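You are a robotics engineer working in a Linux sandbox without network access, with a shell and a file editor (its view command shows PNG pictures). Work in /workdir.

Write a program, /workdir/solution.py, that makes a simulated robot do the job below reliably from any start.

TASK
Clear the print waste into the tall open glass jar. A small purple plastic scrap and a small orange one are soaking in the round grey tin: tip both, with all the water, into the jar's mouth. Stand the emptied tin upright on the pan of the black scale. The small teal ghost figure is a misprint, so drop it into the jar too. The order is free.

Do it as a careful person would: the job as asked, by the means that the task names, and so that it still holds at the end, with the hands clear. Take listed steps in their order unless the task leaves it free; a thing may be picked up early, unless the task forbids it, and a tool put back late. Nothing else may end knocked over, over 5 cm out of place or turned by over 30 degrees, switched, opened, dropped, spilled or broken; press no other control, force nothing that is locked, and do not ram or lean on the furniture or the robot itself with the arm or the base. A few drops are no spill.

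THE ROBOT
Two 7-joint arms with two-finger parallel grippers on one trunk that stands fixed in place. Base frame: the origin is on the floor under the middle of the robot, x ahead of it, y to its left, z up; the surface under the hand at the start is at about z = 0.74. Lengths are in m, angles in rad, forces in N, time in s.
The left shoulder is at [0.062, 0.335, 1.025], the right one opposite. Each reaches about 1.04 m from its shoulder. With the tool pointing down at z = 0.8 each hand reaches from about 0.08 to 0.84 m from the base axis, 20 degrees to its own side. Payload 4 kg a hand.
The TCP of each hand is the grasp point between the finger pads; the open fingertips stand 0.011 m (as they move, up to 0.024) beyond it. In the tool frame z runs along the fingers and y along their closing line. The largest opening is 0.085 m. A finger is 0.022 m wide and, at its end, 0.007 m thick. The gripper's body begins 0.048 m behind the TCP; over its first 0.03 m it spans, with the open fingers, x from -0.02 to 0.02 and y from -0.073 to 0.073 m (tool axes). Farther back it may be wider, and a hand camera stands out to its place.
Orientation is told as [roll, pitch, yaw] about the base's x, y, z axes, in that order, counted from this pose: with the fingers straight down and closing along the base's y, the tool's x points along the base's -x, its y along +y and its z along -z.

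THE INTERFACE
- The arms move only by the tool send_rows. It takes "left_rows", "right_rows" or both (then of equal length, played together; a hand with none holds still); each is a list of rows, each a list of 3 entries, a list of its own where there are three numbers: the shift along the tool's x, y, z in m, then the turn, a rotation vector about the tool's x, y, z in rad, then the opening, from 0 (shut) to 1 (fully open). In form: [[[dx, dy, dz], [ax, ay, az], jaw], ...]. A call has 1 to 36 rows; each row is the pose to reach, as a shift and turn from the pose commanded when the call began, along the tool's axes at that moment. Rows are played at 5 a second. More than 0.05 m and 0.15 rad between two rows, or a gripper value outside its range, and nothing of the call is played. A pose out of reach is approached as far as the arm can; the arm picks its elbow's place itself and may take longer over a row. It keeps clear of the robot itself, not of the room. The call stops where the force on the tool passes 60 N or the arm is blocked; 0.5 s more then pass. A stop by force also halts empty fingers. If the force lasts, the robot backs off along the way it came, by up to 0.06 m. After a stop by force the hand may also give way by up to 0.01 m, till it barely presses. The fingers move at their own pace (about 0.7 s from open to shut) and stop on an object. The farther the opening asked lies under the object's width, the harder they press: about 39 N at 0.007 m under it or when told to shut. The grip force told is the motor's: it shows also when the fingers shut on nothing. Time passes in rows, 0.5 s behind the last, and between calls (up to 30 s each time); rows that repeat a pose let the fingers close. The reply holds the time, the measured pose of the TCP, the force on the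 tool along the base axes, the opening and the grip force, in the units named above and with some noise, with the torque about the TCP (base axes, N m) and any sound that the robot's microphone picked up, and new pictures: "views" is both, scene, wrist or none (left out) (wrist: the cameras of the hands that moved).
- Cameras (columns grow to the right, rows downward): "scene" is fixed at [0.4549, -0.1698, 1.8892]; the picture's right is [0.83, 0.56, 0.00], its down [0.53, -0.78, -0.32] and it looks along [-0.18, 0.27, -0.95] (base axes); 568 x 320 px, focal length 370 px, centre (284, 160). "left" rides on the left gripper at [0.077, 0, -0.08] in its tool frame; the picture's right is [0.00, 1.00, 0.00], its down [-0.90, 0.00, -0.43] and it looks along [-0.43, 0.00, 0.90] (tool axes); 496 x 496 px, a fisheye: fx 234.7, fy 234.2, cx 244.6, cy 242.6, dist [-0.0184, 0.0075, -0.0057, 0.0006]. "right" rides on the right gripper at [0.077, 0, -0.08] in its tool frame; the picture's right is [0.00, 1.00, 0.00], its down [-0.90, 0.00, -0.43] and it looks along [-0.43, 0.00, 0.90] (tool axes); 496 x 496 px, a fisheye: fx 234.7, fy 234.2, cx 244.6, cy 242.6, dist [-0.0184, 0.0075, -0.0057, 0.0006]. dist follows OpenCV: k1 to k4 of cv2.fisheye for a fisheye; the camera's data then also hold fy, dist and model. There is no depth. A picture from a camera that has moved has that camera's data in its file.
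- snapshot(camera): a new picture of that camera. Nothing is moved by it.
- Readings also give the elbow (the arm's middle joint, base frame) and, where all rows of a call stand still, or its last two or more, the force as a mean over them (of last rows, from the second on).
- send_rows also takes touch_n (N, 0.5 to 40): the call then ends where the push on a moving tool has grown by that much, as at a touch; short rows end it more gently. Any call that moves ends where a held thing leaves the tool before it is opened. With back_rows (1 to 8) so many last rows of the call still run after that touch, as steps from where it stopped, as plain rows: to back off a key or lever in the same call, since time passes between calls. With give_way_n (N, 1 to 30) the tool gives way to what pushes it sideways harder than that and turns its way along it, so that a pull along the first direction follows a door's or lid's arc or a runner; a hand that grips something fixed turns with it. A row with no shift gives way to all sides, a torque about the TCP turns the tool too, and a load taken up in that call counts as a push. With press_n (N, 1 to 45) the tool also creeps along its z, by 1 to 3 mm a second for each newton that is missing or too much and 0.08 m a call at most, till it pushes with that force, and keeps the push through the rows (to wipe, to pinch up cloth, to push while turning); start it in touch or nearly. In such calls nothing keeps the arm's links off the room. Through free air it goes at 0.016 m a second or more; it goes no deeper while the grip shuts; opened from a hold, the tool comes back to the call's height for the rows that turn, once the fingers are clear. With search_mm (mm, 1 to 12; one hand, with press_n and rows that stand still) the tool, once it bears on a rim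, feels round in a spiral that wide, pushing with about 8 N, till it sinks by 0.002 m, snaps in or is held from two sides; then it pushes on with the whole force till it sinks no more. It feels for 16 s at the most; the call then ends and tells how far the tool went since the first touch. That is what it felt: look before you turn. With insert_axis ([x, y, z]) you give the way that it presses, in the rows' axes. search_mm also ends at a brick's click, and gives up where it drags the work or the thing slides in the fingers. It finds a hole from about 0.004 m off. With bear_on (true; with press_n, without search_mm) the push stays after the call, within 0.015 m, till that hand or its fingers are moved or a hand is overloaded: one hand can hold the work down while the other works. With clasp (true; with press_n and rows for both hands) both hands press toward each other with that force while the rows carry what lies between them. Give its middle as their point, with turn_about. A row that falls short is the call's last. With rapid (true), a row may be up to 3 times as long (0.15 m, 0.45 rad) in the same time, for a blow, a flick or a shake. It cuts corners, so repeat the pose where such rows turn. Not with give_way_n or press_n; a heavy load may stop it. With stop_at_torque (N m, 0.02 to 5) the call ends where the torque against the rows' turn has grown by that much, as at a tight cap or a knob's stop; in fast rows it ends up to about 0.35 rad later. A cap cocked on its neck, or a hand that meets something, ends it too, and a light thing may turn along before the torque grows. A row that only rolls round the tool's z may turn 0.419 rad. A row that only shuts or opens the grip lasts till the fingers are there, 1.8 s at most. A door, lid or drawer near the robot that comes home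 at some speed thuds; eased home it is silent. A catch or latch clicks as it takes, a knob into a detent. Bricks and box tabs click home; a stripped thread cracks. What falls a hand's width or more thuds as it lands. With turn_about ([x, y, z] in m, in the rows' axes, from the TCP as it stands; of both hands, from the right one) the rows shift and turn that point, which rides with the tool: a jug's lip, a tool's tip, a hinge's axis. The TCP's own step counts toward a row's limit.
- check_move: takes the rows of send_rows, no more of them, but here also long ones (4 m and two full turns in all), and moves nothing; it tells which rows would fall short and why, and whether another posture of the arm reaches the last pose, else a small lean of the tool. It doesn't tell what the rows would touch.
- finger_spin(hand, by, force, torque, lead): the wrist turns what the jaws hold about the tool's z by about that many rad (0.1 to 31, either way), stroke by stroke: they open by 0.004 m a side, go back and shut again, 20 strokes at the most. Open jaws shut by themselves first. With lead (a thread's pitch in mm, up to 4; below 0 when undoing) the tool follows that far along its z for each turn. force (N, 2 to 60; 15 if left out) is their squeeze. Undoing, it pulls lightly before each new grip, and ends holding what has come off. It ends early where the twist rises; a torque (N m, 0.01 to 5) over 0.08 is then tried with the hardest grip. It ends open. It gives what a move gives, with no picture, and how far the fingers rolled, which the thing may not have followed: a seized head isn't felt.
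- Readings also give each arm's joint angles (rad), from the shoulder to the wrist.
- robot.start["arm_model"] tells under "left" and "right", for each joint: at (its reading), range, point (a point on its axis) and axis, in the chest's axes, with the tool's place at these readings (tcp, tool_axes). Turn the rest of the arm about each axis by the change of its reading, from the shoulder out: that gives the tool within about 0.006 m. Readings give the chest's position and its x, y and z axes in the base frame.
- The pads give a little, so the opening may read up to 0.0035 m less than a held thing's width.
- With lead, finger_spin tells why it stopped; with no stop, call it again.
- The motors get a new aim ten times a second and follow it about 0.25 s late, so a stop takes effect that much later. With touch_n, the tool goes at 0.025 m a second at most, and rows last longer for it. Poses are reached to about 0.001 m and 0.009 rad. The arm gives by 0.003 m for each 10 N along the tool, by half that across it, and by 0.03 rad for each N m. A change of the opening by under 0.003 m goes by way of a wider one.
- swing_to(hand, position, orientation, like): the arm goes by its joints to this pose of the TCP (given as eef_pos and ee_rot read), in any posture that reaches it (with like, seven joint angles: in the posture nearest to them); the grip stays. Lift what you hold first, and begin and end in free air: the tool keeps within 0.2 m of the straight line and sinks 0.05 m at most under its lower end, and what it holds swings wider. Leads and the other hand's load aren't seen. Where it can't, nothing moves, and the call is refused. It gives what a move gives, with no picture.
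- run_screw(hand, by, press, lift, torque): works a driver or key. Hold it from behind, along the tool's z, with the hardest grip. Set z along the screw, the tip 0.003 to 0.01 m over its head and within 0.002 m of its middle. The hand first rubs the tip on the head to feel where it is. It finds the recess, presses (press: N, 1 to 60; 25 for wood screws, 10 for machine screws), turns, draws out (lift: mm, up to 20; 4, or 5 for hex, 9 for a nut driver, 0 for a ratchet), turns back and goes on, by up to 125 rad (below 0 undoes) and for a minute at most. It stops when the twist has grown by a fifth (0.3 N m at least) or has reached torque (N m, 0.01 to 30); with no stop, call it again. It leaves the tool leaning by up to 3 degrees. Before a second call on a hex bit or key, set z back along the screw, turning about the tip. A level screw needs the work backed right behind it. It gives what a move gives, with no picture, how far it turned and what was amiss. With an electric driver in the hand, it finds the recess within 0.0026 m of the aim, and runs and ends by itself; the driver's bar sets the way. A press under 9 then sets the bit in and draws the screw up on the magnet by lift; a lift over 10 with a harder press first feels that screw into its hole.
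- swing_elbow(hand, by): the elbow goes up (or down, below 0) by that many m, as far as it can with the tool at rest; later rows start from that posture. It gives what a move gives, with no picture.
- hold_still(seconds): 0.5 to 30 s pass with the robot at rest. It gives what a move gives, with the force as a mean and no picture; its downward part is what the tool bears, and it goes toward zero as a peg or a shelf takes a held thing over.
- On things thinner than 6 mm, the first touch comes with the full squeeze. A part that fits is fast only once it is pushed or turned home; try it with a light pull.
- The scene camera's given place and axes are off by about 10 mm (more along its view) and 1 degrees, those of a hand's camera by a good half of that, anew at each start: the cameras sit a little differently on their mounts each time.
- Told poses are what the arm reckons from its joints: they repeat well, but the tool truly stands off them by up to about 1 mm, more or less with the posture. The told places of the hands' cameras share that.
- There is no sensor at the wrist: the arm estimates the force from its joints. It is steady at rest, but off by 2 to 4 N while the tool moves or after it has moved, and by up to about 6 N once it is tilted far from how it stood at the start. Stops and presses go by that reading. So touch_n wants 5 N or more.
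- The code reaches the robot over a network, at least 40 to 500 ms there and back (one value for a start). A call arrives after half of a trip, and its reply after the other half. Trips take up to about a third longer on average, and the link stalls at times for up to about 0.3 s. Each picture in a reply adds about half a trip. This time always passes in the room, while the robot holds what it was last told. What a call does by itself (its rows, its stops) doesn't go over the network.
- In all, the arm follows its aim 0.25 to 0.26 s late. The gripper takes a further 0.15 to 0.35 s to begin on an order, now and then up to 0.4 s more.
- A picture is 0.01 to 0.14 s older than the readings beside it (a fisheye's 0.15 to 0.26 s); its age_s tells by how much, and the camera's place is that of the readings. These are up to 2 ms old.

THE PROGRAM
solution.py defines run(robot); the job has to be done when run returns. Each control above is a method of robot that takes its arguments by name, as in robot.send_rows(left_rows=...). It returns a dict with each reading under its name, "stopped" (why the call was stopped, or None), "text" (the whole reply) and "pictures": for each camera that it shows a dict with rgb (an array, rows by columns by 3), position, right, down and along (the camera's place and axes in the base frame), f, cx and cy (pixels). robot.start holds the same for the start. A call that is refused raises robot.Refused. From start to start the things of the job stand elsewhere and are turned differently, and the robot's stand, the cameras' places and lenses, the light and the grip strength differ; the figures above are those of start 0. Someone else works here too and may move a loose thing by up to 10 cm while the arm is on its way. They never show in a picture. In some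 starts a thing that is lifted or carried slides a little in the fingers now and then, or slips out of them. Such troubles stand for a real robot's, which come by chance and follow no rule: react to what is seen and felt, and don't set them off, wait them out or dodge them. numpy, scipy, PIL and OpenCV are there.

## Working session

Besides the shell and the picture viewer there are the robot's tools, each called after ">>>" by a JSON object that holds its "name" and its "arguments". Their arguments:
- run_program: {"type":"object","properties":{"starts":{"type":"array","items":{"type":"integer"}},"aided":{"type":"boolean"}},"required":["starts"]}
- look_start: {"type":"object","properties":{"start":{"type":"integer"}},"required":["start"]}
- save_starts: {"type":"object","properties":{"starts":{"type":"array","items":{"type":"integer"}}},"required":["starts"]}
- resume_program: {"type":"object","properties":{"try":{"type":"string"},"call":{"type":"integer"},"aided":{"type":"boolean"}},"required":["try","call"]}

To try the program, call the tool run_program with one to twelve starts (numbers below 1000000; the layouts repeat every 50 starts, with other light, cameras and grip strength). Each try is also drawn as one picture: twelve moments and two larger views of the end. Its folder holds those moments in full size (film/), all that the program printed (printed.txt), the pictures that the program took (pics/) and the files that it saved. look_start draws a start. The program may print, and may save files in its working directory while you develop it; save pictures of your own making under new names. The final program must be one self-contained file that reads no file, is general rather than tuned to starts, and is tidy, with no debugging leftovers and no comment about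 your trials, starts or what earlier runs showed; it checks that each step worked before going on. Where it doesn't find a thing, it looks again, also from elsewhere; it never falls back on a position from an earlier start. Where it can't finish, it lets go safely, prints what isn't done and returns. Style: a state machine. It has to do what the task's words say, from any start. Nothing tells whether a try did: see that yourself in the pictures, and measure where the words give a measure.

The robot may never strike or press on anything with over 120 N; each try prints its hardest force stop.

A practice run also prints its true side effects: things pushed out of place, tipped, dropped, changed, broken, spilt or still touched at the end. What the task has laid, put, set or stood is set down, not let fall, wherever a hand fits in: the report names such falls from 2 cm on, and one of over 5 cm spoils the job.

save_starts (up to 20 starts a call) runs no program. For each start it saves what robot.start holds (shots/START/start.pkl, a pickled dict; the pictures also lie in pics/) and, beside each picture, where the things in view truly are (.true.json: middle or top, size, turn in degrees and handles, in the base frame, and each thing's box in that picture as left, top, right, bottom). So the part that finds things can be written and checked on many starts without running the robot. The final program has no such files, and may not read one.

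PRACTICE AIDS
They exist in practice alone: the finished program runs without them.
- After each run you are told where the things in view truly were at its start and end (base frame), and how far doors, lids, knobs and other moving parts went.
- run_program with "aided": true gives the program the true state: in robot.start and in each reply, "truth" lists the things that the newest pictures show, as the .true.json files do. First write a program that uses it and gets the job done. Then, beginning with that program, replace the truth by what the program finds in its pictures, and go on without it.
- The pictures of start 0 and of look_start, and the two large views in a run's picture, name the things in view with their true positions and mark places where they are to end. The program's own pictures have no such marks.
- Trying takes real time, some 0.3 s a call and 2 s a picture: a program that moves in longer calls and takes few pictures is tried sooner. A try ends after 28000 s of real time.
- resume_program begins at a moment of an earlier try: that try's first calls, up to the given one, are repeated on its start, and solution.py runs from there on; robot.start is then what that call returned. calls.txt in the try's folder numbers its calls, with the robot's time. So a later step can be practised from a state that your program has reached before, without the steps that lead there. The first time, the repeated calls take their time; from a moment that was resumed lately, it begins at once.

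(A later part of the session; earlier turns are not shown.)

```bash
cd /workdir && ls && wc -l src/* && cat src/a_head.py src/b_cam.py
```

```text
aided.py
dd.py
dv.py
lib0.py
mont.py
pics
runs
shots
solution.py
src
start0
summ.py
t1.py
t2.py
t3.py
t4.py
t5.py
v
   61 src/a_head.py
  153 src/b_cam.py
  181 src/c_see.py
  204 src/d_arm.py
  599 total
"""Clear the print waste into the glass jar and stand the emptied tin on the scale.

The job is a state machine (class Job). All places come from the hand cameras,
whose mounts are first calibrated against the things on the table.
A pose is the array [x, y, z, heading, lean]: the hand's camera side faces the
heading, and the fingers lean from straight down toward it.
"""
import itertools

import cv2
import numpy as np
from scipy import ndimage
from scipy.optimize import least_squares
from scipy.spatial import cKDTree
from scipy.spatial.transform import Rotation

TABLE_Z = 0.74
WORK_AREA = (0.18, 0.76, -0.62, 0.44)  # x from, x to, y from, y to
TABLE_AREA = (0.18, 1.02, -0.70, 0.80)
JAR_RADIUS, JAR_HEIGHT = 0.050, 0.164
TIN_RADIUS, TIN_HEIGHT = 0.037, 0.050
GHOST_RADIUS, GHOST_HEIGHT = 0.020, 0.058
SCALE_LENGTH, SCALE_WIDTH, SCALE_HEIGHT = 0.220, 0.170, 0.018
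PAN_OFFSET = 0.018  # from the scale's middle, away from its display
RIM_Z = TABLE_Z + JAR_HEIGHT
PAN_Z = TABLE_Z + SCALE_HEIGHT


def unit(angle):
    """Level unit vector(s) at the given bearing(s)."""
    return np.stack([np.cos(angle), np.sin(angle)], -1)


def bearing(vector):
    return np.arctan2(vector[..., 1], vector[..., 0])


def wrap(angle):
    return (angle + np.pi) % (2 * np.pi) - np.pi


def apart(a, b):
    """Level distance between two places."""
    return float(np.hypot(a[0] - b[0], a[1] - b[1]))


def around(place, reach):
    return place[0] - reach, place[0] + reach, place[1] - reach, place[1] + reach


def at_height(xy, z):
    xy = np.asarray(xy, float)
    return np.concatenate([xy, np.broadcast_to(z, xy.shape[:-1])[..., None]], -1)


def grid(area, step):
    xs = np.arange(area[0], area[1] + step / 2, step)
    ys = np.arange(area[2], area[3] + step / 2, step)
    return np.stack(np.meshgrid(xs, ys, indexing="ij"), -1)


# ---------------------------------------------------------------- cameras

class View:
    """A picture from a hand's fisheye camera, with its geometry."""

    def __init__(self, picture, side, tool, opening, mount):
        self.side = side
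        self.rgb = np.ascontiguousarray(picture["rgb"], np.uint8)
        self.focal = np.array([picture["f"], picture["fy"]])
        self.centre = np.array([picture["cx"], picture["cy"]])
        self.dist = np.asarray(picture["dist"], float)
        self.told_place = np.asarray(picture["position"], float)
        self.told_axes = np.column_stack([picture[k] for k in ("right", "down", "along")])
        self.tool = tool
        self.remount(mount)
        rows, cols = np.indices(self.rgb.shape[:2])
        off_centre = np.hypot(cols - self.centre[0], rows - self.centre[1])
        self.free = off_centre < 0.49 * len(self.rgb)
        self.hide_gripper(opening)

        smooth = cv2.GaussianBlur(self.rgb.astype(np.float32), (0, 0), 0.8) + 10.0
        self.light = np.log(smooth.mean(-1))
        red, blue = np.log(smooth[..., 0] / smooth[..., 1]), np.log(smooth[..., 2] / smooth[..., 1])
        shade = self.light - np.percentile(self.light[self.free], 90)
        self.grey = (np.abs(red - 0.05) < 0.17) & (blue > -0.3) & (blue < 0.25)
        self.bare = self.grey & (shade > -0.7)
        self.black = (shade < -0.9) & (np.abs(red - 0.1) < 0.25) & (np.abs(blue + 0.05) < 0.3)
        greenish = (red < np.median(red[self.grey]) - 0.11) & (blue > -0.4) & (blue < 0.04)
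        self.teal = ndimage.binary_propagation(greenish & (red < -0.2) & (blue > 0.5 * red - 0.08), mask=greenish)
        self.purple = (red > 0.08) & (blue > 0.42)
        self.orange = (red > 0.5) & (blue < -0.15)

    def remount(self, mount):
        """Apply a correction of the mount: a shift and a turn in the camera's axes."""
        self.place = self.told_place + self.told_axes @ mount[:3]
        self.axes = self.told_axes @ Rotation.from_rotvec(mount[3:]).as_matrix()

    def bend(self, angle):
        return angle * np.polyval(np.r_[self.dist[::-1], 1.0], angle ** 2)

    def project(self, points):
        local = (points - self.place) @ self.axes
        radius = np.hypot(local[..., 0], local[..., 1]) + 1e-12
        gain = self.bend(np.minimum(np.arctan2(radius, local[..., 2]), 1.6)) / radius
        return self.centre + self.focal * local[..., :2] * gain[..., None]

    def local_rays(self, pixels):
        flat = (pixels - self.centre) / self.focal
        bent = np.linalg.norm(flat, axis=-1, keepdims=True) + 1e-12
        angles = np.linspace(0.0, 1.6, 200)
        angle = np.interp(bent, self.bend(angles), angles)
        return np.concatenate([flat / bent * np.sin(angle), np.cos(angle)], -1)

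    def on_level(self, pixels, z):
        """Where the rays of these pixels meet the level z."""
        rays = self.local_rays(pixels) @ self.axes.T
        length = (z - self.place[2]) / np.minimum(rays[..., 2:], -1e-3)
        return self.place[:2] + rays[..., :2] * length

    def sample(self, image, points):
        """Values of an image at the projections of a 2-D array of points."""
        pixels = self.project(points).astype(np.float32)
        return cv2.remap(image.astype(np.float32), pixels[..., 0], pixels[..., 1], cv2.INTER_LINEAR)

    def covered_by(self, points):
        """The part of the picture inside the outline of these points."""
        mask = np.zeros(self.rgb.shape[:2], np.uint8)
        cv2.fillConvexPoly(mask, cv2.convexHull(self.project(points).astype(np.int32)), 1)
        return mask > 0

    def from_tool(self, points):
        return self.tool[0] + points @ self.tool[1].T

    def hide_gripper(self, opening):
        half = opening / 2
        parts = [((-0.075, 0.075, -0.09), (-0.045, 0.045, -0.043))]  # each end: y from, y to, z
        for s in (-1, 1):
            pad = (s * (half - 0.005), s * (half + 0.016))
            joint = (s * (half - 0.007), s * (half + 0.036), -0.012)
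            parts += [((*pad, 0.036 - 0.4 * half), (*pad, -0.02)), (joint, (0.0, s * 0.075, -0.08))]
        share = np.linspace(0, 1, 6)[:, None, None, None]
        for part in parts:
            corners = np.array([(x, y, z) for *ys, z in part for y in ys for x in (-0.018, 0.02)])
            points = (corners[:, None] * share + corners[None] * (1 - share)).reshape(-1, 3)
            self.free &= ~self.covered_by(self.from_tool(points))


def match_features(views):
    """Pairs of rays (view, view, rays, rays) that meet at the same marks on the table."""
    step = 0.002
    cells = at_height(grid(TABLE_AREA, step), TABLE_Z)
    plans = []
    for view in views:
        plan = view.sample(view.light, cells)
        plan -= cv2.GaussianBlur(plan, (0, 0), 8)
        plan /= np.sqrt(cv2.GaussianBlur(plan ** 2, (0, 0), 8) + 0.01)
        usable = view.sample(view.free, cells) > 0.99
        usable &= np.linalg.norm(cells[..., :2] - view.place[:2], axis=-1) < 1.6 * (view.place[2] - TABLE_Z)
        usable = ndimage.binary_erosion(usable, iterations=8)
        plans.append((view, np.clip(128 + 50 * plan, 0, 255).astype(np.uint8), usable))
    pairs = []
    for (a, plan_a, usable_a), (b, plan_b, usable_b) in itertools.combinations(plans, 2):
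        marks = cv2.goodFeaturesToTrack(plan_a, 300, 0.08, 5, mask=(usable_a & usable_b).astype(np.uint8), blockSize=5)
        if marks is None:
            continue
        moved, found, error = cv2.calcOpticalFlowPyrLK(plan_a, plan_b, marks, None, winSize=(13, 13), maxLevel=3)
        back = cv2.calcOpticalFlowPyrLK(plan_b, plan_a, moved, None, winSize=(13, 13), maxLevel=3)[0]
        kept = ((found == 1) & (error < 12) & (np.linalg.norm(back - marks, axis=-1) < 0.3)).ravel()
        if kept.sum() >= 5:
            rays = [view.local_rays(view.project(at_height(cells[0, 0, :2] + step * spots[kept, 0, ::-1], TABLE_Z)))
                    for view, spots in ((a, marks), (b, moved))]
            pairs.append((a, b, *rays))
    return pairs


def calibrate(views):
    """Mount corrections that make matched rays meet, for the hands that have enough of them."""
    pairs = match_features(views)
    if not pairs:
        return {}
    spread = np.tile([0.005] * 3 + [0.01] * 3, 2)

    def mounts(x):
        return dict(zip(("left", "right"), (x * spread).reshape(2, 6)))

    def misses(x):
        """By what angle each pair of rays misses, and how far over the table it meets."""
        for view in views:
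            view.remount(mounts(x)[view.side])
        angles, heights = [], []
        for a, b, rays_a, rays_b in pairs:
            u, v, base = rays_a @ a.axes.T, rays_b @ b.axes.T, b.place - a.place
            normal = np.cross(u, v)
            lever = np.hypot(np.linalg.norm(np.cross(base, u), axis=1), np.linalg.norm(np.cross(base, v), axis=1))
            angles.append(normal @ base / (lever + 1e-9))
            length = np.sum(np.cross(base, v) * normal, 1) / (np.sum(normal ** 2, 1) + 1e-12)
            heights.append(a.place[2] + length * u[:, 2] - TABLE_Z)
        return np.concatenate(angles), np.concatenate(heights)

    def residuals(x, flat):
        angles, heights = misses(x)
        return np.r_[angles / 0.001, (heights[flat] - 0.002) / 0.003, 0.3 * x]

    x = least_squares(residuals, np.zeros(12), loss="soft_l1", args=([],)).x
    for band in (0.008, 0.004):
        flat = np.abs(misses(x)[1] - 0.002) < band
        x = least_squares(residuals, x, loss="cauchy", args=(flat,)).x
    good = np.abs(misses(x)[0]) < 0.003
    note('calib', len(good), good.sum(), x * spread * 1000)  #D
    sides = np.concatenate([[(a.side, b.side)] * len(rays) for a, b, rays, _ in pairs])
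    return {side: mount for side, mount in mounts(x).items() if np.sum(good & (sides == side).any(1)) >= 50}
```

```bash
cd /workdir && cat src/c_see.py src/d_arm.py
```

```text
# ---------------------------------------------------------------- finding things

def across_edge(view, image, points, normals, gap):
    """An image's values just inside and just outside of edge points."""
    shift = at_height(normals * gap, 0.0)
    return view.sample(image, points - shift), view.sample(image, points + shift)


def silhouette(view, centres, radius, height):
    """Outline points, outward normals and weights of upright cylinders on the table."""
    offset = view.place[:2] - centres[:, None]
    distance = np.linalg.norm(offset, axis=-1)
    normals = np.broadcast_to(unit(np.linspace(0, 2 * np.pi, 48, endpoint=False)), (len(centres), 48, 2))
    levels = np.where(np.sum(offset * normals, -1) > radius, 0.0, height)
    tangent = np.arccos(radius / np.maximum(distance, radius))
    normals = np.concatenate([normals, unit(bearing(offset) + tangent * np.repeat([-1, 1], 8))], 1)
    levels = np.hstack([levels, np.tile(np.linspace(0.06, 0.94, 8) * height, (len(centres), 2))])
    side_weight = np.clip((distance - radius) / radius * height / (view.place[2] - TABLE_Z), 0, 1)
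    weights = np.hstack([np.ones((len(centres), 48)), np.repeat(side_weight, 16, 1)])
    return at_height(centres[:, None] + radius * normals, TABLE_Z + levels), normals, weights


def jar_evidence(view, centres, gap):
    """Glass dims the table behind it a little: from its outline inward, up to its floor."""
    table = ndimage.binary_erosion(view.bare & view.free).astype(np.float32)
    soft_shade = cv2.GaussianBlur(view.light * table, (0, 0), 6) / (cv2.GaussianBlur(table, (0, 0), 6) + 1e-6)
    layers = np.dstack([(view.light - soft_shade) * table, table])

    def dimming(points, normals):
        inner, outer = across_edge(view, layers, points, normals, gap)
        step = outer[..., 0] - inner[..., 0]
        seen = (inner[..., 1] * outer[..., 1] > 0.9) & (np.abs(step) < 0.25)
        return np.clip(step / 0.03, -1, 1) * seen, seen

    points, normals, weights = silhouette(view, centres, JAR_RADIUS, JAR_HEIGHT)
    wall, wall_seen = dimming(points, normals)
    floor_points = at_height(centres[:, None] + 0.94 * JAR_RADIUS * normals[:, :48:2], TABLE_Z + 0.005)
    share = (view.place[2] - RIM_Z) / (view.place[2] - TABLE_Z)
    at_mouth = view.place[:2] + share * (floor_points[..., :2] - view.place[:2])
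    in_mouth = np.linalg.norm(at_mouth - centres[:, None], axis=-1) < 0.9 * JAR_RADIUS
    floor, floor_seen = dimming(floor_points, -normals[:, :48:2])
    return (np.sum(wall * weights, 1) + np.sum(floor * in_mouth, 1),
            np.sum(wall_seen * weights, 1) + np.sum(floor_seen * in_mouth, 1))


def tin_evidence(view, centres, gap):
    """The tin is grey and much darker than the table around it."""
    points, normals, weights = silhouette(view, centres, TIN_RADIUS, TIN_HEIGHT)
    inner, outer = across_edge(view, np.dstack([view.light, view.free, view.grey]), points, normals, gap)
    weights = weights * (inner[..., 1] * outer[..., 1] > 0.9)
    darker = np.tanh((outer[..., 0] - inner[..., 0]) / 0.5) * (0.5 + 0.5 * inner[..., 2])
    return np.sum(darker * weights, 1), np.sum(weights, 1)


def find_round(views, evidence, area):
    """The place in the area that the evidence speaks for most, and how strongly (0 to 1)."""
    def scores(centres, gap):
        support, seen = np.sum([evidence(view, centres, gap) for view in views], 0)
        return support / (seen + 10 * len(views))

    cells = grid(area, 0.005)
    parts = np.array_split(cells.reshape(-1, 2), 1 + cells.size // 10000)
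    rough = np.concatenate([scores(part, 0.004) for part in parts]).reshape(cells.shape[:2])
    peaks = rough == ndimage.maximum_filter(rough, 5)
    near = np.concatenate([grid(around(peak, 0.005), 0.0005).reshape(-1, 2)
                           for peak in cells[peaks][np.argsort(-rough[peaks])[:5]]])
    fine = (scores(near, 0.0015) + scores(near, 0.003)) / 2
    note(evidence.__name__, len(views), near[np.argmax(fine)], fine.max(), 'next', np.max(fine[np.linalg.norm(near - near[np.argmax(fine)], axis=1) > 0.02], initial=0))  #D
    return near[np.argmax(fine)], float(fine.max())


def find_ghost(views, area):
    """Where several views agree on a teal thing of the ghost's bulk and height, or None."""
    cells = grid(area, 0.004)

    def teal_share(shift, height):
        layers = [view.sample(np.dstack([view.teal & view.free, view.free]), at_height(cells + shift, TABLE_Z + height))
                  for view in views]
        teal, seen = np.moveaxis(np.sum(layers, 0), -1, 0)
        return teal / np.maximum(seen, 2.0)

    bulk = np.mean([teal_share(0.013 * unit(a), 0.02) for a in np.arange(6) * np.pi / 3], 0)
    too_tall = ndimage.maximum_filter(teal_share(0.0, GHOST_HEIGHT + 0.028), 13) > 0.9
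    score = ndimage.gaussian_filter(bulk, 1.0) * ~too_tall
    note('find_ghost', score.max(), cells.reshape(-1, 2)[np.argmax(score)])  #D
    return cells.reshape(-1, 2)[np.argmax(score)] if score.max() > 0.55 else None


def measure_ghost(view, near, reach):
    """Place, bearing of the long axis and slenderness of the ghost-sized teal patch nearest to a place."""
    step = 0.001
    cells = grid(around(near, reach + 0.05), step)
    patch = view.sample(view.teal, at_height(cells, TABLE_Z + 0.024)) > 0.5
    labels, count = ndimage.label(ndimage.binary_opening(ndimage.binary_closing(patch, iterations=2), iterations=2))
    found = []
    for label in range(1, count + 1):
        shape = cv2.moments(cv2.convexHull(np.argwhere(labels == label).astype(np.int32)))
        if 0.0006 < shape["m00"] * step ** 2 < 0.005:
            place = cells[0, 0] + step * np.array([shape["m10"], shape["m01"]]) / shape["m00"]
            sizes, axes = np.linalg.eigh([[shape["mu20"], shape["mu11"]], [shape["mu11"], shape["mu02"]]])
            if apart(place, near) < reach:
                found.append((place, float(bearing(axes[:, 1])), float(np.sqrt(sizes[1] / sizes[0]))))
    return min(found, key=lambda ghost: apart(ghost[0], near), default=None)


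def find_pan(views, area):
    """The middle of the pan of the black slab that has the scale's size and a display, or None."""
    half = np.array([SCALE_LENGTH, SCALE_WIDTH]) / 2
    border = np.array([p for a in np.linspace(-0.8, 0.8, 7) for p in ((a, -1), (a, 1), (-1, a), (1, a))])
    outward = np.trunc(border)
    inside = grid((-0.05, 0.08, -0.06, 0.06), 0.03).reshape(-1, 2)
    display = grid((-0.09, -0.08, -0.015, 0.015), 0.01).reshape(-1, 2)
    step = 0.002
    cells = grid(np.add(area, [-0.16, 0.16, -0.16, 0.16]), step)
    plan = np.sum([view.sample(np.dstack([view.black & view.free, view.free]), at_height(cells, PAN_Z))
                   for view in views], 0)

    def black_share(places):
        index = np.clip(np.rint((places - cells[0, 0]) / step).astype(int), 0, np.array(plan.shape[:2]) - 1)
        black, seen = plan[index[..., 0], index[..., 1]].sum(1).T
        return (black + 1) / (seen + 2)

    def best_fit(centres, turns, gap):
        fits = []
        for turn in turns:
            axes = np.array([unit(turn), unit(turn + np.pi / 2)])
            within, beyond, pan, screen = (black_share(centres[:, None] + spots @ axes) for spots in (
                border * half - gap * outward, border * half + gap * outward, inside, display))
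            score = (within - beyond) * (0.5 + 0.5 * pan) * (1 - 0.5 * screen)
            fits.append((score.max(), turn, centres[np.argmax(score)]))
        return max(fits, key=lambda fit: fit[0])

    _, turn, centre = best_fit(grid(area, 0.01).reshape(-1, 2), np.radians(np.arange(0, 360, 10)), 0.012)
    score, turn, centre = best_fit(grid(around(centre, 0.014), step).reshape(-1, 2),
                                   turn + np.radians(np.arange(-8, 9)), 0.004)
    note('find_pan', len(views), centre + PAN_OFFSET * unit(turn), turn, score)  #D
    return centre + PAN_OFFSET * unit(turn) if score > 0.4 else None


def rim_sharpness(view, centres, normals):
    """How well tin rims with these middles and this ring of outward normals lie on sharp edges."""
    profile = np.array([view.sample(view.light, centres[:, None] + (TIN_RADIUS + shift) * normals)
                        for shift in (-0.0022, -0.0005, 0.0012)])
    return np.mean(np.tanh(np.abs(profile[2] - profile[1]) / 0.12) + np.tanh((profile[1] - profile[0]) / 0.12), -1) / 2


def find_rim(view, middle, spans, normals):
    """The tin's rim near a middle, searched along the spans, and its sharpness (0 to 1)."""
    for scale in (1.0, 0.1):
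        centres = middle + scale * grid((-1, 1, -1, 1), 0.025).reshape(-1, 2) @ spans
        sharpness = rim_sharpness(view, centres, normals)
        middle = centres[np.argmax(sharpness)]
    return middle, float(sharpness.max())


def ring(count=72):
    return at_height(unit(np.linspace(0, 2 * np.pi, count, endpoint=False)), 0.0)


def scraps_within(view, points, least):
    """The scraps' colours that fill at least that many pixels inside the outline of these points."""
    region = view.covered_by(points)
    note('scraps', np.sum(view.purple & region), np.sum(view.orange & region))  #D
    return {name for name, mask in (("purple", view.purple), ("orange", view.orange))
            if np.sum(mask & region) >= least}


def find_clutter(views, known):
    """Points over the table that no view shows to be empty, apart from the known (place, radius) things."""
    cells = grid(TABLE_AREA, 0.008)
    unknown = np.all([np.linalg.norm(cells - place, axis=-1) > radius + 0.02 for place, radius in known], 0)
    points = []
    for height in np.arange(0.015, 0.13, 0.015):
        level = at_height(cells, TABLE_Z + height)
        empty, seen = np.moveaxis(np.sum(
            [view.sample(np.dstack([view.bare & view.free, view.free]), level) for view in views], 0), -1, 0)
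        unknown &= (empty < 0.5) & (seen > 1.5)
        points.append(level[unknown])
    return np.concatenate(points)


# ---------------------------------------------------------------- arms

UPPER_ARM, FOREARM, HAND_LENGTH = 0.421, 0.314, 0.310
MAX_OPENING = 0.085
CAMERA_IN_TOOL = np.array([0.077, 0.0, -0.080])
STRAIGHT_DOWN = np.diag([-1.0, 1.0, -1.0])
SAFE_Z = RIM_Z + 0.07  # at this height the hand and its load pass over everything
HEADINGS = np.radians(np.arange(0, 360, 10))
BRISK, STEADY, SLOW = (0.04, 0.13), (0.022, 0.09), (0.01, 0.04)  # m and rad in a row


class Trouble(Exception):
    """A step did not go as planned."""


class Dropped(Trouble):
    """The held thing has left the fingers."""


def tool_axes(poses):
    heading, lean = poses[..., 3], poses[..., 4]
    x = at_height(unit(heading) * np.cos(lean)[..., None], np.sin(lean))
    z = at_height(unit(heading) * np.sin(lean)[..., None], -np.cos(lean))
    return np.stack([x, np.cross(z, x), z], -1)


def pose_at(point, heading, lean, in_tool=(0.0, 0.0, 0.0)):
    """The pose that brings a point of the tool to the given point."""
    pose = np.r_[point, heading, lean]
    pose[:3] -= tool_axes(pose) @ in_tool
    return pose


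def raised(pose, z=SAFE_Z):
    return np.r_[pose[:2], max(pose[2], z), pose[3:]]


def backed_off(pose, distance):
    return pose_at(pose[:3], *pose[3:], in_tool=(0.0, 0.0, distance))


def hand_spheres(poses, opening):
    """Middles and radii of spheres that cover the hand at these poses."""
    half = opening / 2
    tip = 0.026 - 0.3 * half
    spheres = [(0, 0, -0.075, 0.03), (0.087, 0, -0.1, 0.025), (-0.045, 0, -0.103, 0.026), (0, 0, -HAND_LENGTH, 0.06)]
    spheres += [(0, 0, z, 0.042) for z in np.arange(-0.27, -0.1, 0.03)]
    for s in (-1, 1):
        spheres += [(0, s * (half + 0.002), tip - 0.008, 0.011), (0, s * (half + 0.005), -0.008, 0.013),
                    (0, s * (half + 0.014), tip - 0.048, 0.02), (0, s * 0.052, -0.06, 0.022),
                    (0, s * 0.05, -0.08, 0.022), (0.06, s * 0.025, -0.16, 0.028)]
    spheres = np.array(spheres)
    middles = poses[..., None, :3] + np.einsum("...ij,kj->...ki", tool_axes(poses), spheres[:, :3])
    return middles, spheres[:, 3]


class Arm:
    """One arm with its gripper and camera. Both arms share the dict of latest readings."""

    def __init__(self, robot, side, readings):
        self.robot, self.side, self.readings = robot, side, readings
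        self.sign = 1 if side == "left" else -1
        self.shoulder = np.add(robot.start["arm_model"][side]["point"][1], robot.start["chest position"])
        self.mount = np.zeros(6)
        self.jaw = MAX_OPENING

    def read(self, name):
        return np.asarray(self.readings[f"{self.side}_{name}"], float)

    def tool(self):
        return self.read("eef_pos"), Rotation.from_euler("xyz", self.read("ee_rot")).as_matrix() @ STRAIGHT_DOWN

    def pose(self):
        tcp, axes = self.tool()
        return np.r_[tcp, np.arctan2(axes[0, 1], -axes[1, 1]), np.arctan2(axes[2, 0], -axes[2, 2])]

    def view(self, picture=None):
        if picture is None:
            picture = self.robot.snapshot(camera=self.side)["pictures"][self.side]
        return View(picture, self.side, self.tool(), float(self.read("opening")), self.mount)

    def wrist(self, poses):
        """The wrist's place from the shoulder."""
        return poses[..., :3] - HAND_LENGTH * tool_axes(poses)[..., 2] - self.shoulder

    def joints(self, poses):
        """The joint angles that reach these poses with the elbow on top."""
        wrist = self.wrist(poses)
        azimuth = bearing(wrist)
        bend = np.arccos(np.clip((np.sum(wrist ** 2, -1) - UPPER_ARM ** 2 - FOREARM ** 2)
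                                 / (2 * UPPER_ARM * FOREARM), -1, 1))
        stoop = (np.arctan2(np.linalg.norm(wrist[..., :2], axis=-1), wrist[..., 2])
                 - np.arctan2(FOREARM * np.sin(bend), UPPER_ARM + FOREARM * np.cos(bend)))
        forearm = tool_axes(np.stack([azimuth] * 4 + [np.pi - stoop - bend], -1))
        hand = np.swapaxes(forearm, -1, -2) @ tool_axes(poses)
        roll = np.arctan2(-hand[..., 1, 2], -hand[..., 0, 2])
        flex = np.arccos(np.clip(hand[..., 2, 2], -1, 1))
        twist = np.arctan2(-hand[..., 2, 1], hand[..., 2, 0])
        s = self.sign
        return np.stack([-s * azimuth, stoop, 0 * bend, bend, s * roll, flex, s * twist], -1)

    def ease(self, poses):
        """The least margin (rad) to a joint's end, a singular posture or the trunk."""
        _, stoop, _, bend, roll, flex, twist = np.moveaxis(self.joints(poses), -1, 0)
        return np.min([stoop + 0.3, bend - 0.35, 2.55 - bend, 2.7 - np.abs(roll), flex, 2.04 - flex,
                       3.0 - np.abs(twist), 6 * (self.wrist(poses)[..., 0] - 0.08)], 0)

    def path_to(self, goal, pace, round_shoulder=False):
        """Eased poses up to the goal: on a straight line, or with the wrist going round the shoulder."""
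        ends = np.array([self.pose(), goal])
        wrists = self.wrist(ends)
        azimuths, reaches = bearing(wrists), np.linalg.norm(wrists[:, :2], axis=1)
        ends[:, 3] = azimuths + wrap(ends[:, 3] - azimuths)

        def poses_at(shares):
            blend = np.column_stack([1 - shares, shares])
            poses = blend @ ends
            if round_shoulder:
                poses[:, :2] += (blend @ reaches)[:, None] * unit(blend @ azimuths) - self.wrist(poses)[:, :2]
            return poses

        steps = 20 * np.diff(poses_at(np.linspace(0, 1, 21)), axis=0)
        rows = max(np.linalg.norm(steps[:, :3], axis=1).max() / pace[0], np.linalg.norm(steps[0, 3:]) / pace[1])
        speeds = np.r_[0.3, 0.7, np.ones(max(0, int(np.ceil(rows)) - 2)), 0.7, 0.3]
        return poses_at(np.cumsum(speeds) / speeds.sum())

    def play(self, poses, **options):
        """Run through the poses; returns why the arm was stopped, or None."""
        for first in range(0, len(poses), 36):
            tcp, axes = self.tool()
            part = np.asarray(poses[first:first + 36])
            turns = Rotation.from_matrix(axes.T @ tool_axes(part)).as_rotvec()
            rows = [[shift.tolist(), turn.tolist(), float(self.jaw / MAX_OPENING)]
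                    for shift, turn in zip((part[:, :3] - tcp) @ axes, turns)]
            reply = self.robot.send_rows(**{f"{self.side}_rows": rows}, **options)
            self.readings.update(reply)
            if reply["stopped"] and "left the tool" in reply["stopped"]:
                raise Dropped("the held thing slipped out of the fingers")
            if reply["stopped"]:
                return reply["stopped"]
            if not self.is_at(part[-1]):
                return "the arm fell short"
        return None

    def is_at(self, pose):
        tcp, axes = self.tool()
        return np.linalg.norm(tcp - pose[:3]) < 0.006 and Rotation.from_matrix(axes.T @ tool_axes(pose)).magnitude() < 0.04

    def follow(self, poses, **options):
        stopped = self.play(poses, **options)
        if stopped:
            raise Trouble(stopped)

    def move(self, goal, pace=BRISK, **options):
        self.follow(self.path_to(goal, pace), **options)

    def rise(self, pace=BRISK):
        if self.pose()[2] < SAFE_Z - 0.005:
            self.move(raised(self.pose()), pace)

    def swing(self, goal):
        """Go by the joints, into the posture with the elbow on top."""
        orientation = Rotation.from_matrix(tool_axes(goal) @ STRAIGHT_DOWN).as_euler("xyz")
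        self.readings.update(self.robot.swing_to(hand=self.side, position=goal[:3].tolist(),
                                                 orientation=orientation.tolist(), like=self.joints(goal).tolist()))

    def is_wound_up(self):
        """Whether the shoulder or the wrist has flipped over, which brings the joints' ends near."""
        return np.abs(self.read("joint angles") - self.joints(self.pose()))[[0, 2, 4, 6]].max() > 1.6

    def travel(self, goal, pace=BRISK, may_swing=True):
        """Go to a pose over the top of everything."""
        self.rise(pace)
        if may_swing and self.is_wound_up():
            self.swing(raised(self.lift_for_swing(goal), SAFE_Z + 0.05))
        stopped = self.play(self.path_to(raised(goal), pace, round_shoulder=True))
        if stopped and not may_swing:
            raise Trouble(stopped)
        if stopped:
            self.swing(raised(self.lift_for_swing(goal), SAFE_Z + 0.05))
        if stopped or goal[2] < SAFE_Z:
            self.move(goal, pace)

    def lift_for_swing(self, goal):
        self.play(self.path_to(raised(self.pose(), SAFE_Z + 0.05), BRISK))
        return goal

    def set_jaw(self, opening):
        self.jaw = float(np.clip(opening, 0.0, MAX_OPENING))
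        still = [[0.0] * 3, [0.0] * 3, self.jaw / MAX_OPENING]
        self.readings.update(self.robot.send_rows(**{f"{self.side}_rows": [still] * 3}))

    def pinch_gently(self, widest, narrowest):
        """Close in small steps up to a light hold; tells whether something was met."""
        for opening in np.arange(widest, narrowest, -0.0032):
            self.set_jaw(opening)
            if self.read("grasp_force") > 7:
                return True
        return False

    def is_holding(self, narrowest):
        return self.read("opening") > narrowest and self.read("grasp_force") > 2
```

```bash
cd /workdir && cat aided.py dd.py t4.py mont.py; ls runs
```

```text
import numpy as np, cv2, pickle
from scipy.spatial.transform import Rotation as Rot
R0=np.diag([-1.,1.,-1.])
def rot_of(rpy): return Rot.from_euler('xyz',rpy).as_matrix()@R0
def rpy_of(R): return Rot.from_matrix(R@R0).as_euler('xyz')
def aim(heading,lean):
    c,s=np.cos(heading),np.sin(heading)
    z=np.array([c*np.sin(lean),s*np.sin(lean),-np.cos(lean)])
    x=np.array([c*np.cos(lean),s*np.cos(lean),np.sin(lean)])
    return np.column_stack([x,np.cross(z,x),z])
CAM=np.array([0.077,0,-0.08])
LOG=open('log.txt','w');DATA=[]
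def log(*a): print(*a,file=LOG);LOG.flush()
class Arm:
    def __init__(s,robot):
        s.robot=robot;s.r=robot.start;s.jaw=1.0;s.h=np.pi;s.l=0;s.T={};s.upd(robot.start)
        DATA.append(dict(tag='start',pic=robot.start['pictures']['right'],truth=dict(s.T),r={k:v for k,v in s.r.items() if k!='pictures'}))
    def upd(s,r):
        for t in r.get('truth',[]):
            n=t['name']
            if n=='small ghost figurine':
                if 'pan' in s.T and min(np.hypot(*(np.array(t['centre'][:2])-s.T['pan']['top'][:2]-o)) for o in([-0.069,-0.113],[0.073,-0.115]))<0.004: continue
                s.T['ghost']=t
            for k,m in(('tin','scrap tin'),('jar','glass storage jar'),('pan','postal scale pan')):
                if n==m: s.T[k]=t
        s.T['scraps']=[t['centre'] for t in r.get('truth',[]) if 'support' in t['name']]
    def at(s,k): return np.array(s.T[k].get('centre',s.T[k].get('top')))
    @property
    def p(s): return np.array(s.r['right_eef_pos'])
    @property
    def R(s): return rot_of(s.r['right_ee_rot'])
    def look(s,tag):
        r=s.robot.snapshot(camera='right');s.upd(r)
        DATA.append(dict(tag=tag,pic=r['pictures']['right'],truth=dict(s.T),r={k:v for k,v in s.r.items() if k!='pictures'}))
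    def play(s,tag,poses,jaw=None,**kw):
        if jaw is not None: s.jaw=jaw
        for i in range(0,len(poses),36):
            p,R=s.p,s.R
            rows=[[list(R.T@(q[:3]-p)),list(Rot.from_matrix(R.T@aim(*q[3:])).as_rotvec()),s.jaw] for q in poses[i:i+36]]
            r=s.r=s.robot.send_rows(right_rows=rows,**kw);s.upd(r)
            if r['stopped']: break
        s.h,s.l=poses[-1][3:]
        err=np.linalg.norm(s.p-poses[-1][:3]);ea=Rot.from_matrix(s.R.T@aim(s.h,s.l)).magnitude()
        o=''
        for k in('ghost','tin','jar','pan'):
            if k not in s.T: continue
            d=s.R.T@(s.at(k)-s.p)
            if np.linalg.norm(d)<0.035 and k in('ghost','tin'): o+=f" {k}@hand {np.round(d*1000).astype(int)} t{s.T[k].get('tilt')}"
            else:
                w=(tuple(s.at(k).tolist()),s.T[k].get('tilt'))
                if getattr(s,'w'+k,None)!=w: o+=f' {k} {w}'
                setattr(s,'w'+k,w)
        log(tag,r['time'],r['stopped'] or '',r.get('heard',''),'SHORT %.3f %.2f'%(err,ea) if err>0.004 or ea>0.03 else '',r['right_opening'],r['right_grasp_force'],np.round(r['right_joint angles'],1).tolist(),o)
        return r
    def go(s,tag,p,h=None,l=None,step=0.035,turn=0.12,jaw=None,**kw):
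        a=np.r_[s.p,s.h,s.l];b=np.r_[p,s.h if h is None else h,s.l if l is None else l]
        n=max(1,int(np.ceil(max(np.linalg.norm((b-a)[:3])/step,np.linalg.norm((b-a)[3:])/turn))))
        return s.play(tag,[a+(b-a)*t for t in np.arange(1,n+1)/n]+[b],jaw,**kw)
    def cam(s,tag,c,h,l):
        s.go(tag,np.array(c)-aim(h,l)@CAM,h,l);s.look(tag)
def radial(p): return np.arctan2(p[1]+0.335,p[0]-0.06)
def run(robot):
    try: job(robot)
    finally: pickle.dump(DATA,open('data.pkl','wb'))
def job(robot):
    A=Arm(robot)
    R=rot_of(robot.start['left_ee_rot']);d=R.T@(np.array([0.33,0.62,1.15])-robot.start['left_eef_pos'])
    robot.send_rows(left_rows=[[list(d*t),[0,0,-1.4*t],1.0] for t in np.linspace(0,1,16)[1:]])
    A.cam('s1',[0.48,-0.12,1.12],1.6,0.7)
    A.cam('s2',[0.52,0.17,1.15],0.4,0.3)
    A.cam('s3',[0.48,-0.2,1.1],-0.6,0.1)
    for attempt in range(4):
        for k in range(3):
            g=A.at('ghost');jar=A.at('jar');tin=A.at('tin')
            l=-0.25 if np.hypot(g[0]-0.06,g[1]+0.335)<0.29 else 0
            h=radial(g)
            if np.linalg.norm((g-tin)[:2])<0.1: h=(np.arctan2(*(g-tin)[1::-1])+0.8)%np.pi-0.8
            if np.linalg.norm((g-jar)[:2])<0.2: h=(np.arctan2(*(g-jar)[1::-1])+2.4)%(2*np.pi)-2.4;h=np.clip(h,-1.8,3.2)
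            A.cam('gtop',[g[0],g[1],1.05],h,0)
            A.go('gpre',np.r_[g[:2],0.772]-aim(h,l)[:,2]*0.07,h,l,jaw=0.8);A.look('gpre')
            if np.linalg.norm(A.at('ghost')-g)<0.004: break
            A.go('gup',np.r_[A.p[:2],0.97])
        A.go('gdown',np.r_[g[:2],0.768],step=0.012);A.look('gat')
        A.go('gshut',A.p,jaw=0)
        if A.go('glift',np.r_[g[:2],0.975],step=0.02)['stopped']:
            A.go('gup',np.r_[A.p[:2],0.99],jaw=1);A.look('glost');continue
        jar=A.at('jar');h=radial(jar)
        A.cam('gjar',[jar[0],jar[1],1.09],h,0.2)
        if A.r['stopped']:
            A.go('gup',np.r_[A.p[:2],1.0],jaw=1);A.look('glost');continue
        for k in range(2):
            jar=A.at('jar')
            A.go('gover',np.r_[jar[:2],0.965],h,0);A.look('gover')
            if np.linalg.norm(A.at('jar')-jar)<0.004: break
        A.go('gin',np.r_[jar[:2],0.91],step=0.012)
        A.go('gopen',A.p,jaw=0.65)
        A.go('gout',np.r_[jar[:2],0.97])
        A.jaw=1;A.cam('jtop',[jar[0],jar[1],1.09],h,0.4)
        if np.linalg.norm((A.at('ghost')-jar)[:2])<0.04: break
    al=np.radians(45)
    for k in range(3):
        tin=A.at('tin');jar=A.at('jar')
        h=np.clip(np.arctan2(*(jar-tin)[1::-1]),1.3,2.2)
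        Rg=aim(h,al);pg=np.r_[tin[:2],0.768]
        A.cam('ttop',[tin[0],tin[1],1.07],h,al*0.7)
        A.go('tpre0',pg-Rg[:,2]*0.07+[0,0,0.1],h,al)
        A.go('tpre',pg-Rg[:,2]*0.07);A.look('tpre')
        if np.linalg.norm(A.at('tin')-tin)<0.003: break
        A.go('tup',np.r_[A.p[:2],0.97])
    A.go('tat',pg,step=0.01);A.look('tat')
    A.go('tshut',A.p,jaw=0);A.look('tshut')
    def lipof():
        return A.R.T@(A.at('tin')-A.p)+aim(0,al).T@[0.037,0,0.025]
    if A.go('tlift',pg+[0,0,0.2],step=0.015)['stopped']: A.look('tlost');return
    A.look('tlift')
    def pour(h,t):
        q=np.array([jar[0]-0.012*np.cos(h),jar[1]-0.012*np.sin(h),0.904+0.02+0.05*max(0,np.cos(t))])
        return np.r_[q-aim(h,al-t)@lip,h,al-t]
    t1=np.radians(25)
    for k in range(2):
        jar=A.at('jar');lip=lipof();hp=radial(jar)-np.radians(110)
        q=pour(hp,t1)
        if A.go('tover',q[:3],*q[3:],step=0.015,turn=0.09)['stopped']: A.look('tlost');return
        A.look('tover')
        if np.linalg.norm(A.at('jar')-jar)<0.004: break
    for a,b in((25,45),(45,70),(70,100),(100,132)):
        lip=lipof()
        if A.play('pour%d'%b,[pour(hp,t) for t in np.radians(np.linspace(a,b,14)[1:])])['stopped']: A.look('tlost');return
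        A.look('pour%d'%b)
    A.play('back',[pour(hp,t) for t in np.radians(np.linspace(132,25,16)[1:])])
    pan=A.at('pan');hs=radial(pan)
    A.go('yaw',np.r_[A.p[:2],1.0],hs,0.5);A.look('sfar')
    A.go('pan',np.r_[pan[:2]-0.12*np.array([np.cos(hs),np.sin(hs)]),0.97],hs,al);A.look('snear')
    pan=A.at('pan')
    A.go('pan',np.r_[pan[:2],0.97]);A.go('pan',np.r_[pan[:2],0.81],step=0.02);A.look('sover')
    A.go('touch',np.r_[pan[:2],0.765],step=0.003,touch_n=6);log(A.p,A.r['right_contact_force'],A.at('tin'))
    A.go('open',A.p,jaw=1);A.look('sopen')
    A.go('out',A.p-A.R[:,2]*0.07,step=0.01);A.look('sout')
    A.go('up',np.r_[A.p[:2],0.98]);A.look('sup')
    A.cam('jend',[jar[0],jar[1],1.06],radial(jar),0.4);log(A.T['scraps'])
NOTES=[]
def note(*a): NOTES.append(a)
import pickle,glob,os,time,sys
for f in sorted(glob.glob('/workdir/src/[a-d]_*.py')): exec(compile(open(f).read(),f,'exec'))
from mont import mont
R0=np.diag([-1.,1.,-1.])
def mk(d,mount=np.zeros(6)):
    s=d.get('side','right');r=d['r']
    return View(d['pic'],s,(np.array(r[s+'_eef_pos']),Rotation.from_euler('xyz',r[s+'_ee_rot']).as_matrix()@R0),r[s+'_opening'],mount)
def run_data(path):
    D=pickle.load(open(path+'/data.pkl','rb'))
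    c='/workdir/v/mount_'+os.path.basename(path)+'.pkl'
    if not os.path.exists(c):
        pickle.dump(calibrate([mk(d) for d in D if d['tag'] in('start','s1','s2','s3','survey')]),open(c,'wb'))
    m=pickle.load(open(c,'rb'))
    for d in D: d['v']=mk(d,m.get(d.get('side','right'),np.zeros(6)))
    return D
from dd import *
np.set_printoptions(precision=1,suppress=True,linewidth=200)
def e(p,t): return 'None' if p is None else '%.1f'%(1000*apart(p,t))
for p in sorted(glob.glob('runs/006*')):
    D=run_data(p);V=[d['v'] for d in D[:4]];T=D[min(3,len(D)-1)]['truth'];t=time.time()
    j,sj=find_round(V,jar_evidence,WORK_AREA)
    o=f"{p[14:]}: J {e(j,T['jar']['centre'])}/{sj:.2f}/{NOTES[-1][-1]:.2f}|"
    for d in D[4:]:
        T=d['truth'];v=d['v'];tag=d['tag']
        if tag in('tshut','tover','pour70','pour132','sover'):
            Rg=tool_axes(np.r_[0,0,0,0,np.pi/4]);N=ring()@Rg@v.tool[1].T
            tr=T['tin']['centre']+v.tool[1]@Rg.T@[0,0,0.025]
            m,s=find_rim(v,v.from_tool(Rg.T@[0,0,0.022]),0.025*v.tool[1].T[[0,2]],N)
            scraps_within(v,m+0.034*N,1)
            o+=f" [{tag} {(Rg@v.tool[1].T@(m-tr)*1000)[[0,2]].round().astype(int)}/{s:.2f} {NOTES[-1][1]},{NOTES[-1][2]}]"
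            v.free&=~v.covered_by(m+0.04*N)
        if tag in('gjar','gover','tover','jend'):
            c=T['jar']['centre'];j,s=find_round([v],jar_evidence,around(np.add(c,0.0123),0.13));o+=f" {tag} {e(j,c)}/{s:.2f}/{NOTES[-1][-1]:.2f}"
        if tag=='jend':
            scraps_within(v,np.r_[c[:2],0.755]+0.048*ring(),1);o+=f' {NOTES[-1][1]},{NOTES[-1][2]}'
        if tag in('sout','sup'):
            c=T['tin']['centre'];m,s=find_rim(v,np.r_[c[:2],PAN_Z+TIN_HEIGHT]+[0.01,0.007,0],0.04*np.eye(3)[:2],ring());o+=f" {tag} {e(m,c)}/{s:.2f}"
    print(o)
import sys,cv2,numpy as np
def mont(ims,cols,scale=1):
    ims=[cv2.resize(i,None,fx=scale,fy=scale,interpolation=cv2.INTER_CUBIC) for i in ims]
    h=max(i.shape[0] for i in ims);w=max(i.shape[1] for i in ims)
    rows=(len(ims)+cols-1)//cols
    o=np.zeros((rows*h,cols*w,3),np.uint8)
    for k,i in enumerate(ims):
        o[k//cols*h:k//cols*h+i.shape[0],k%cols*w:k%cols*w+i.shape[1]]=i
    return o
if __name__=='__main__':
    out,cols,scale=sys.argv[1],int(sys.argv[2]),float(sys.argv[3])
    cv2.imwrite(out,mont([cv2.imread(f) for f in sys.argv[4:]],cols,scale))
003_start0
004_start4
005_start4
006_start0
006_start1
006_start11
006_start13
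006_start15
006_start2
006_start3
006_start5
006_start6
006_start7
006_start8
006_start9
```

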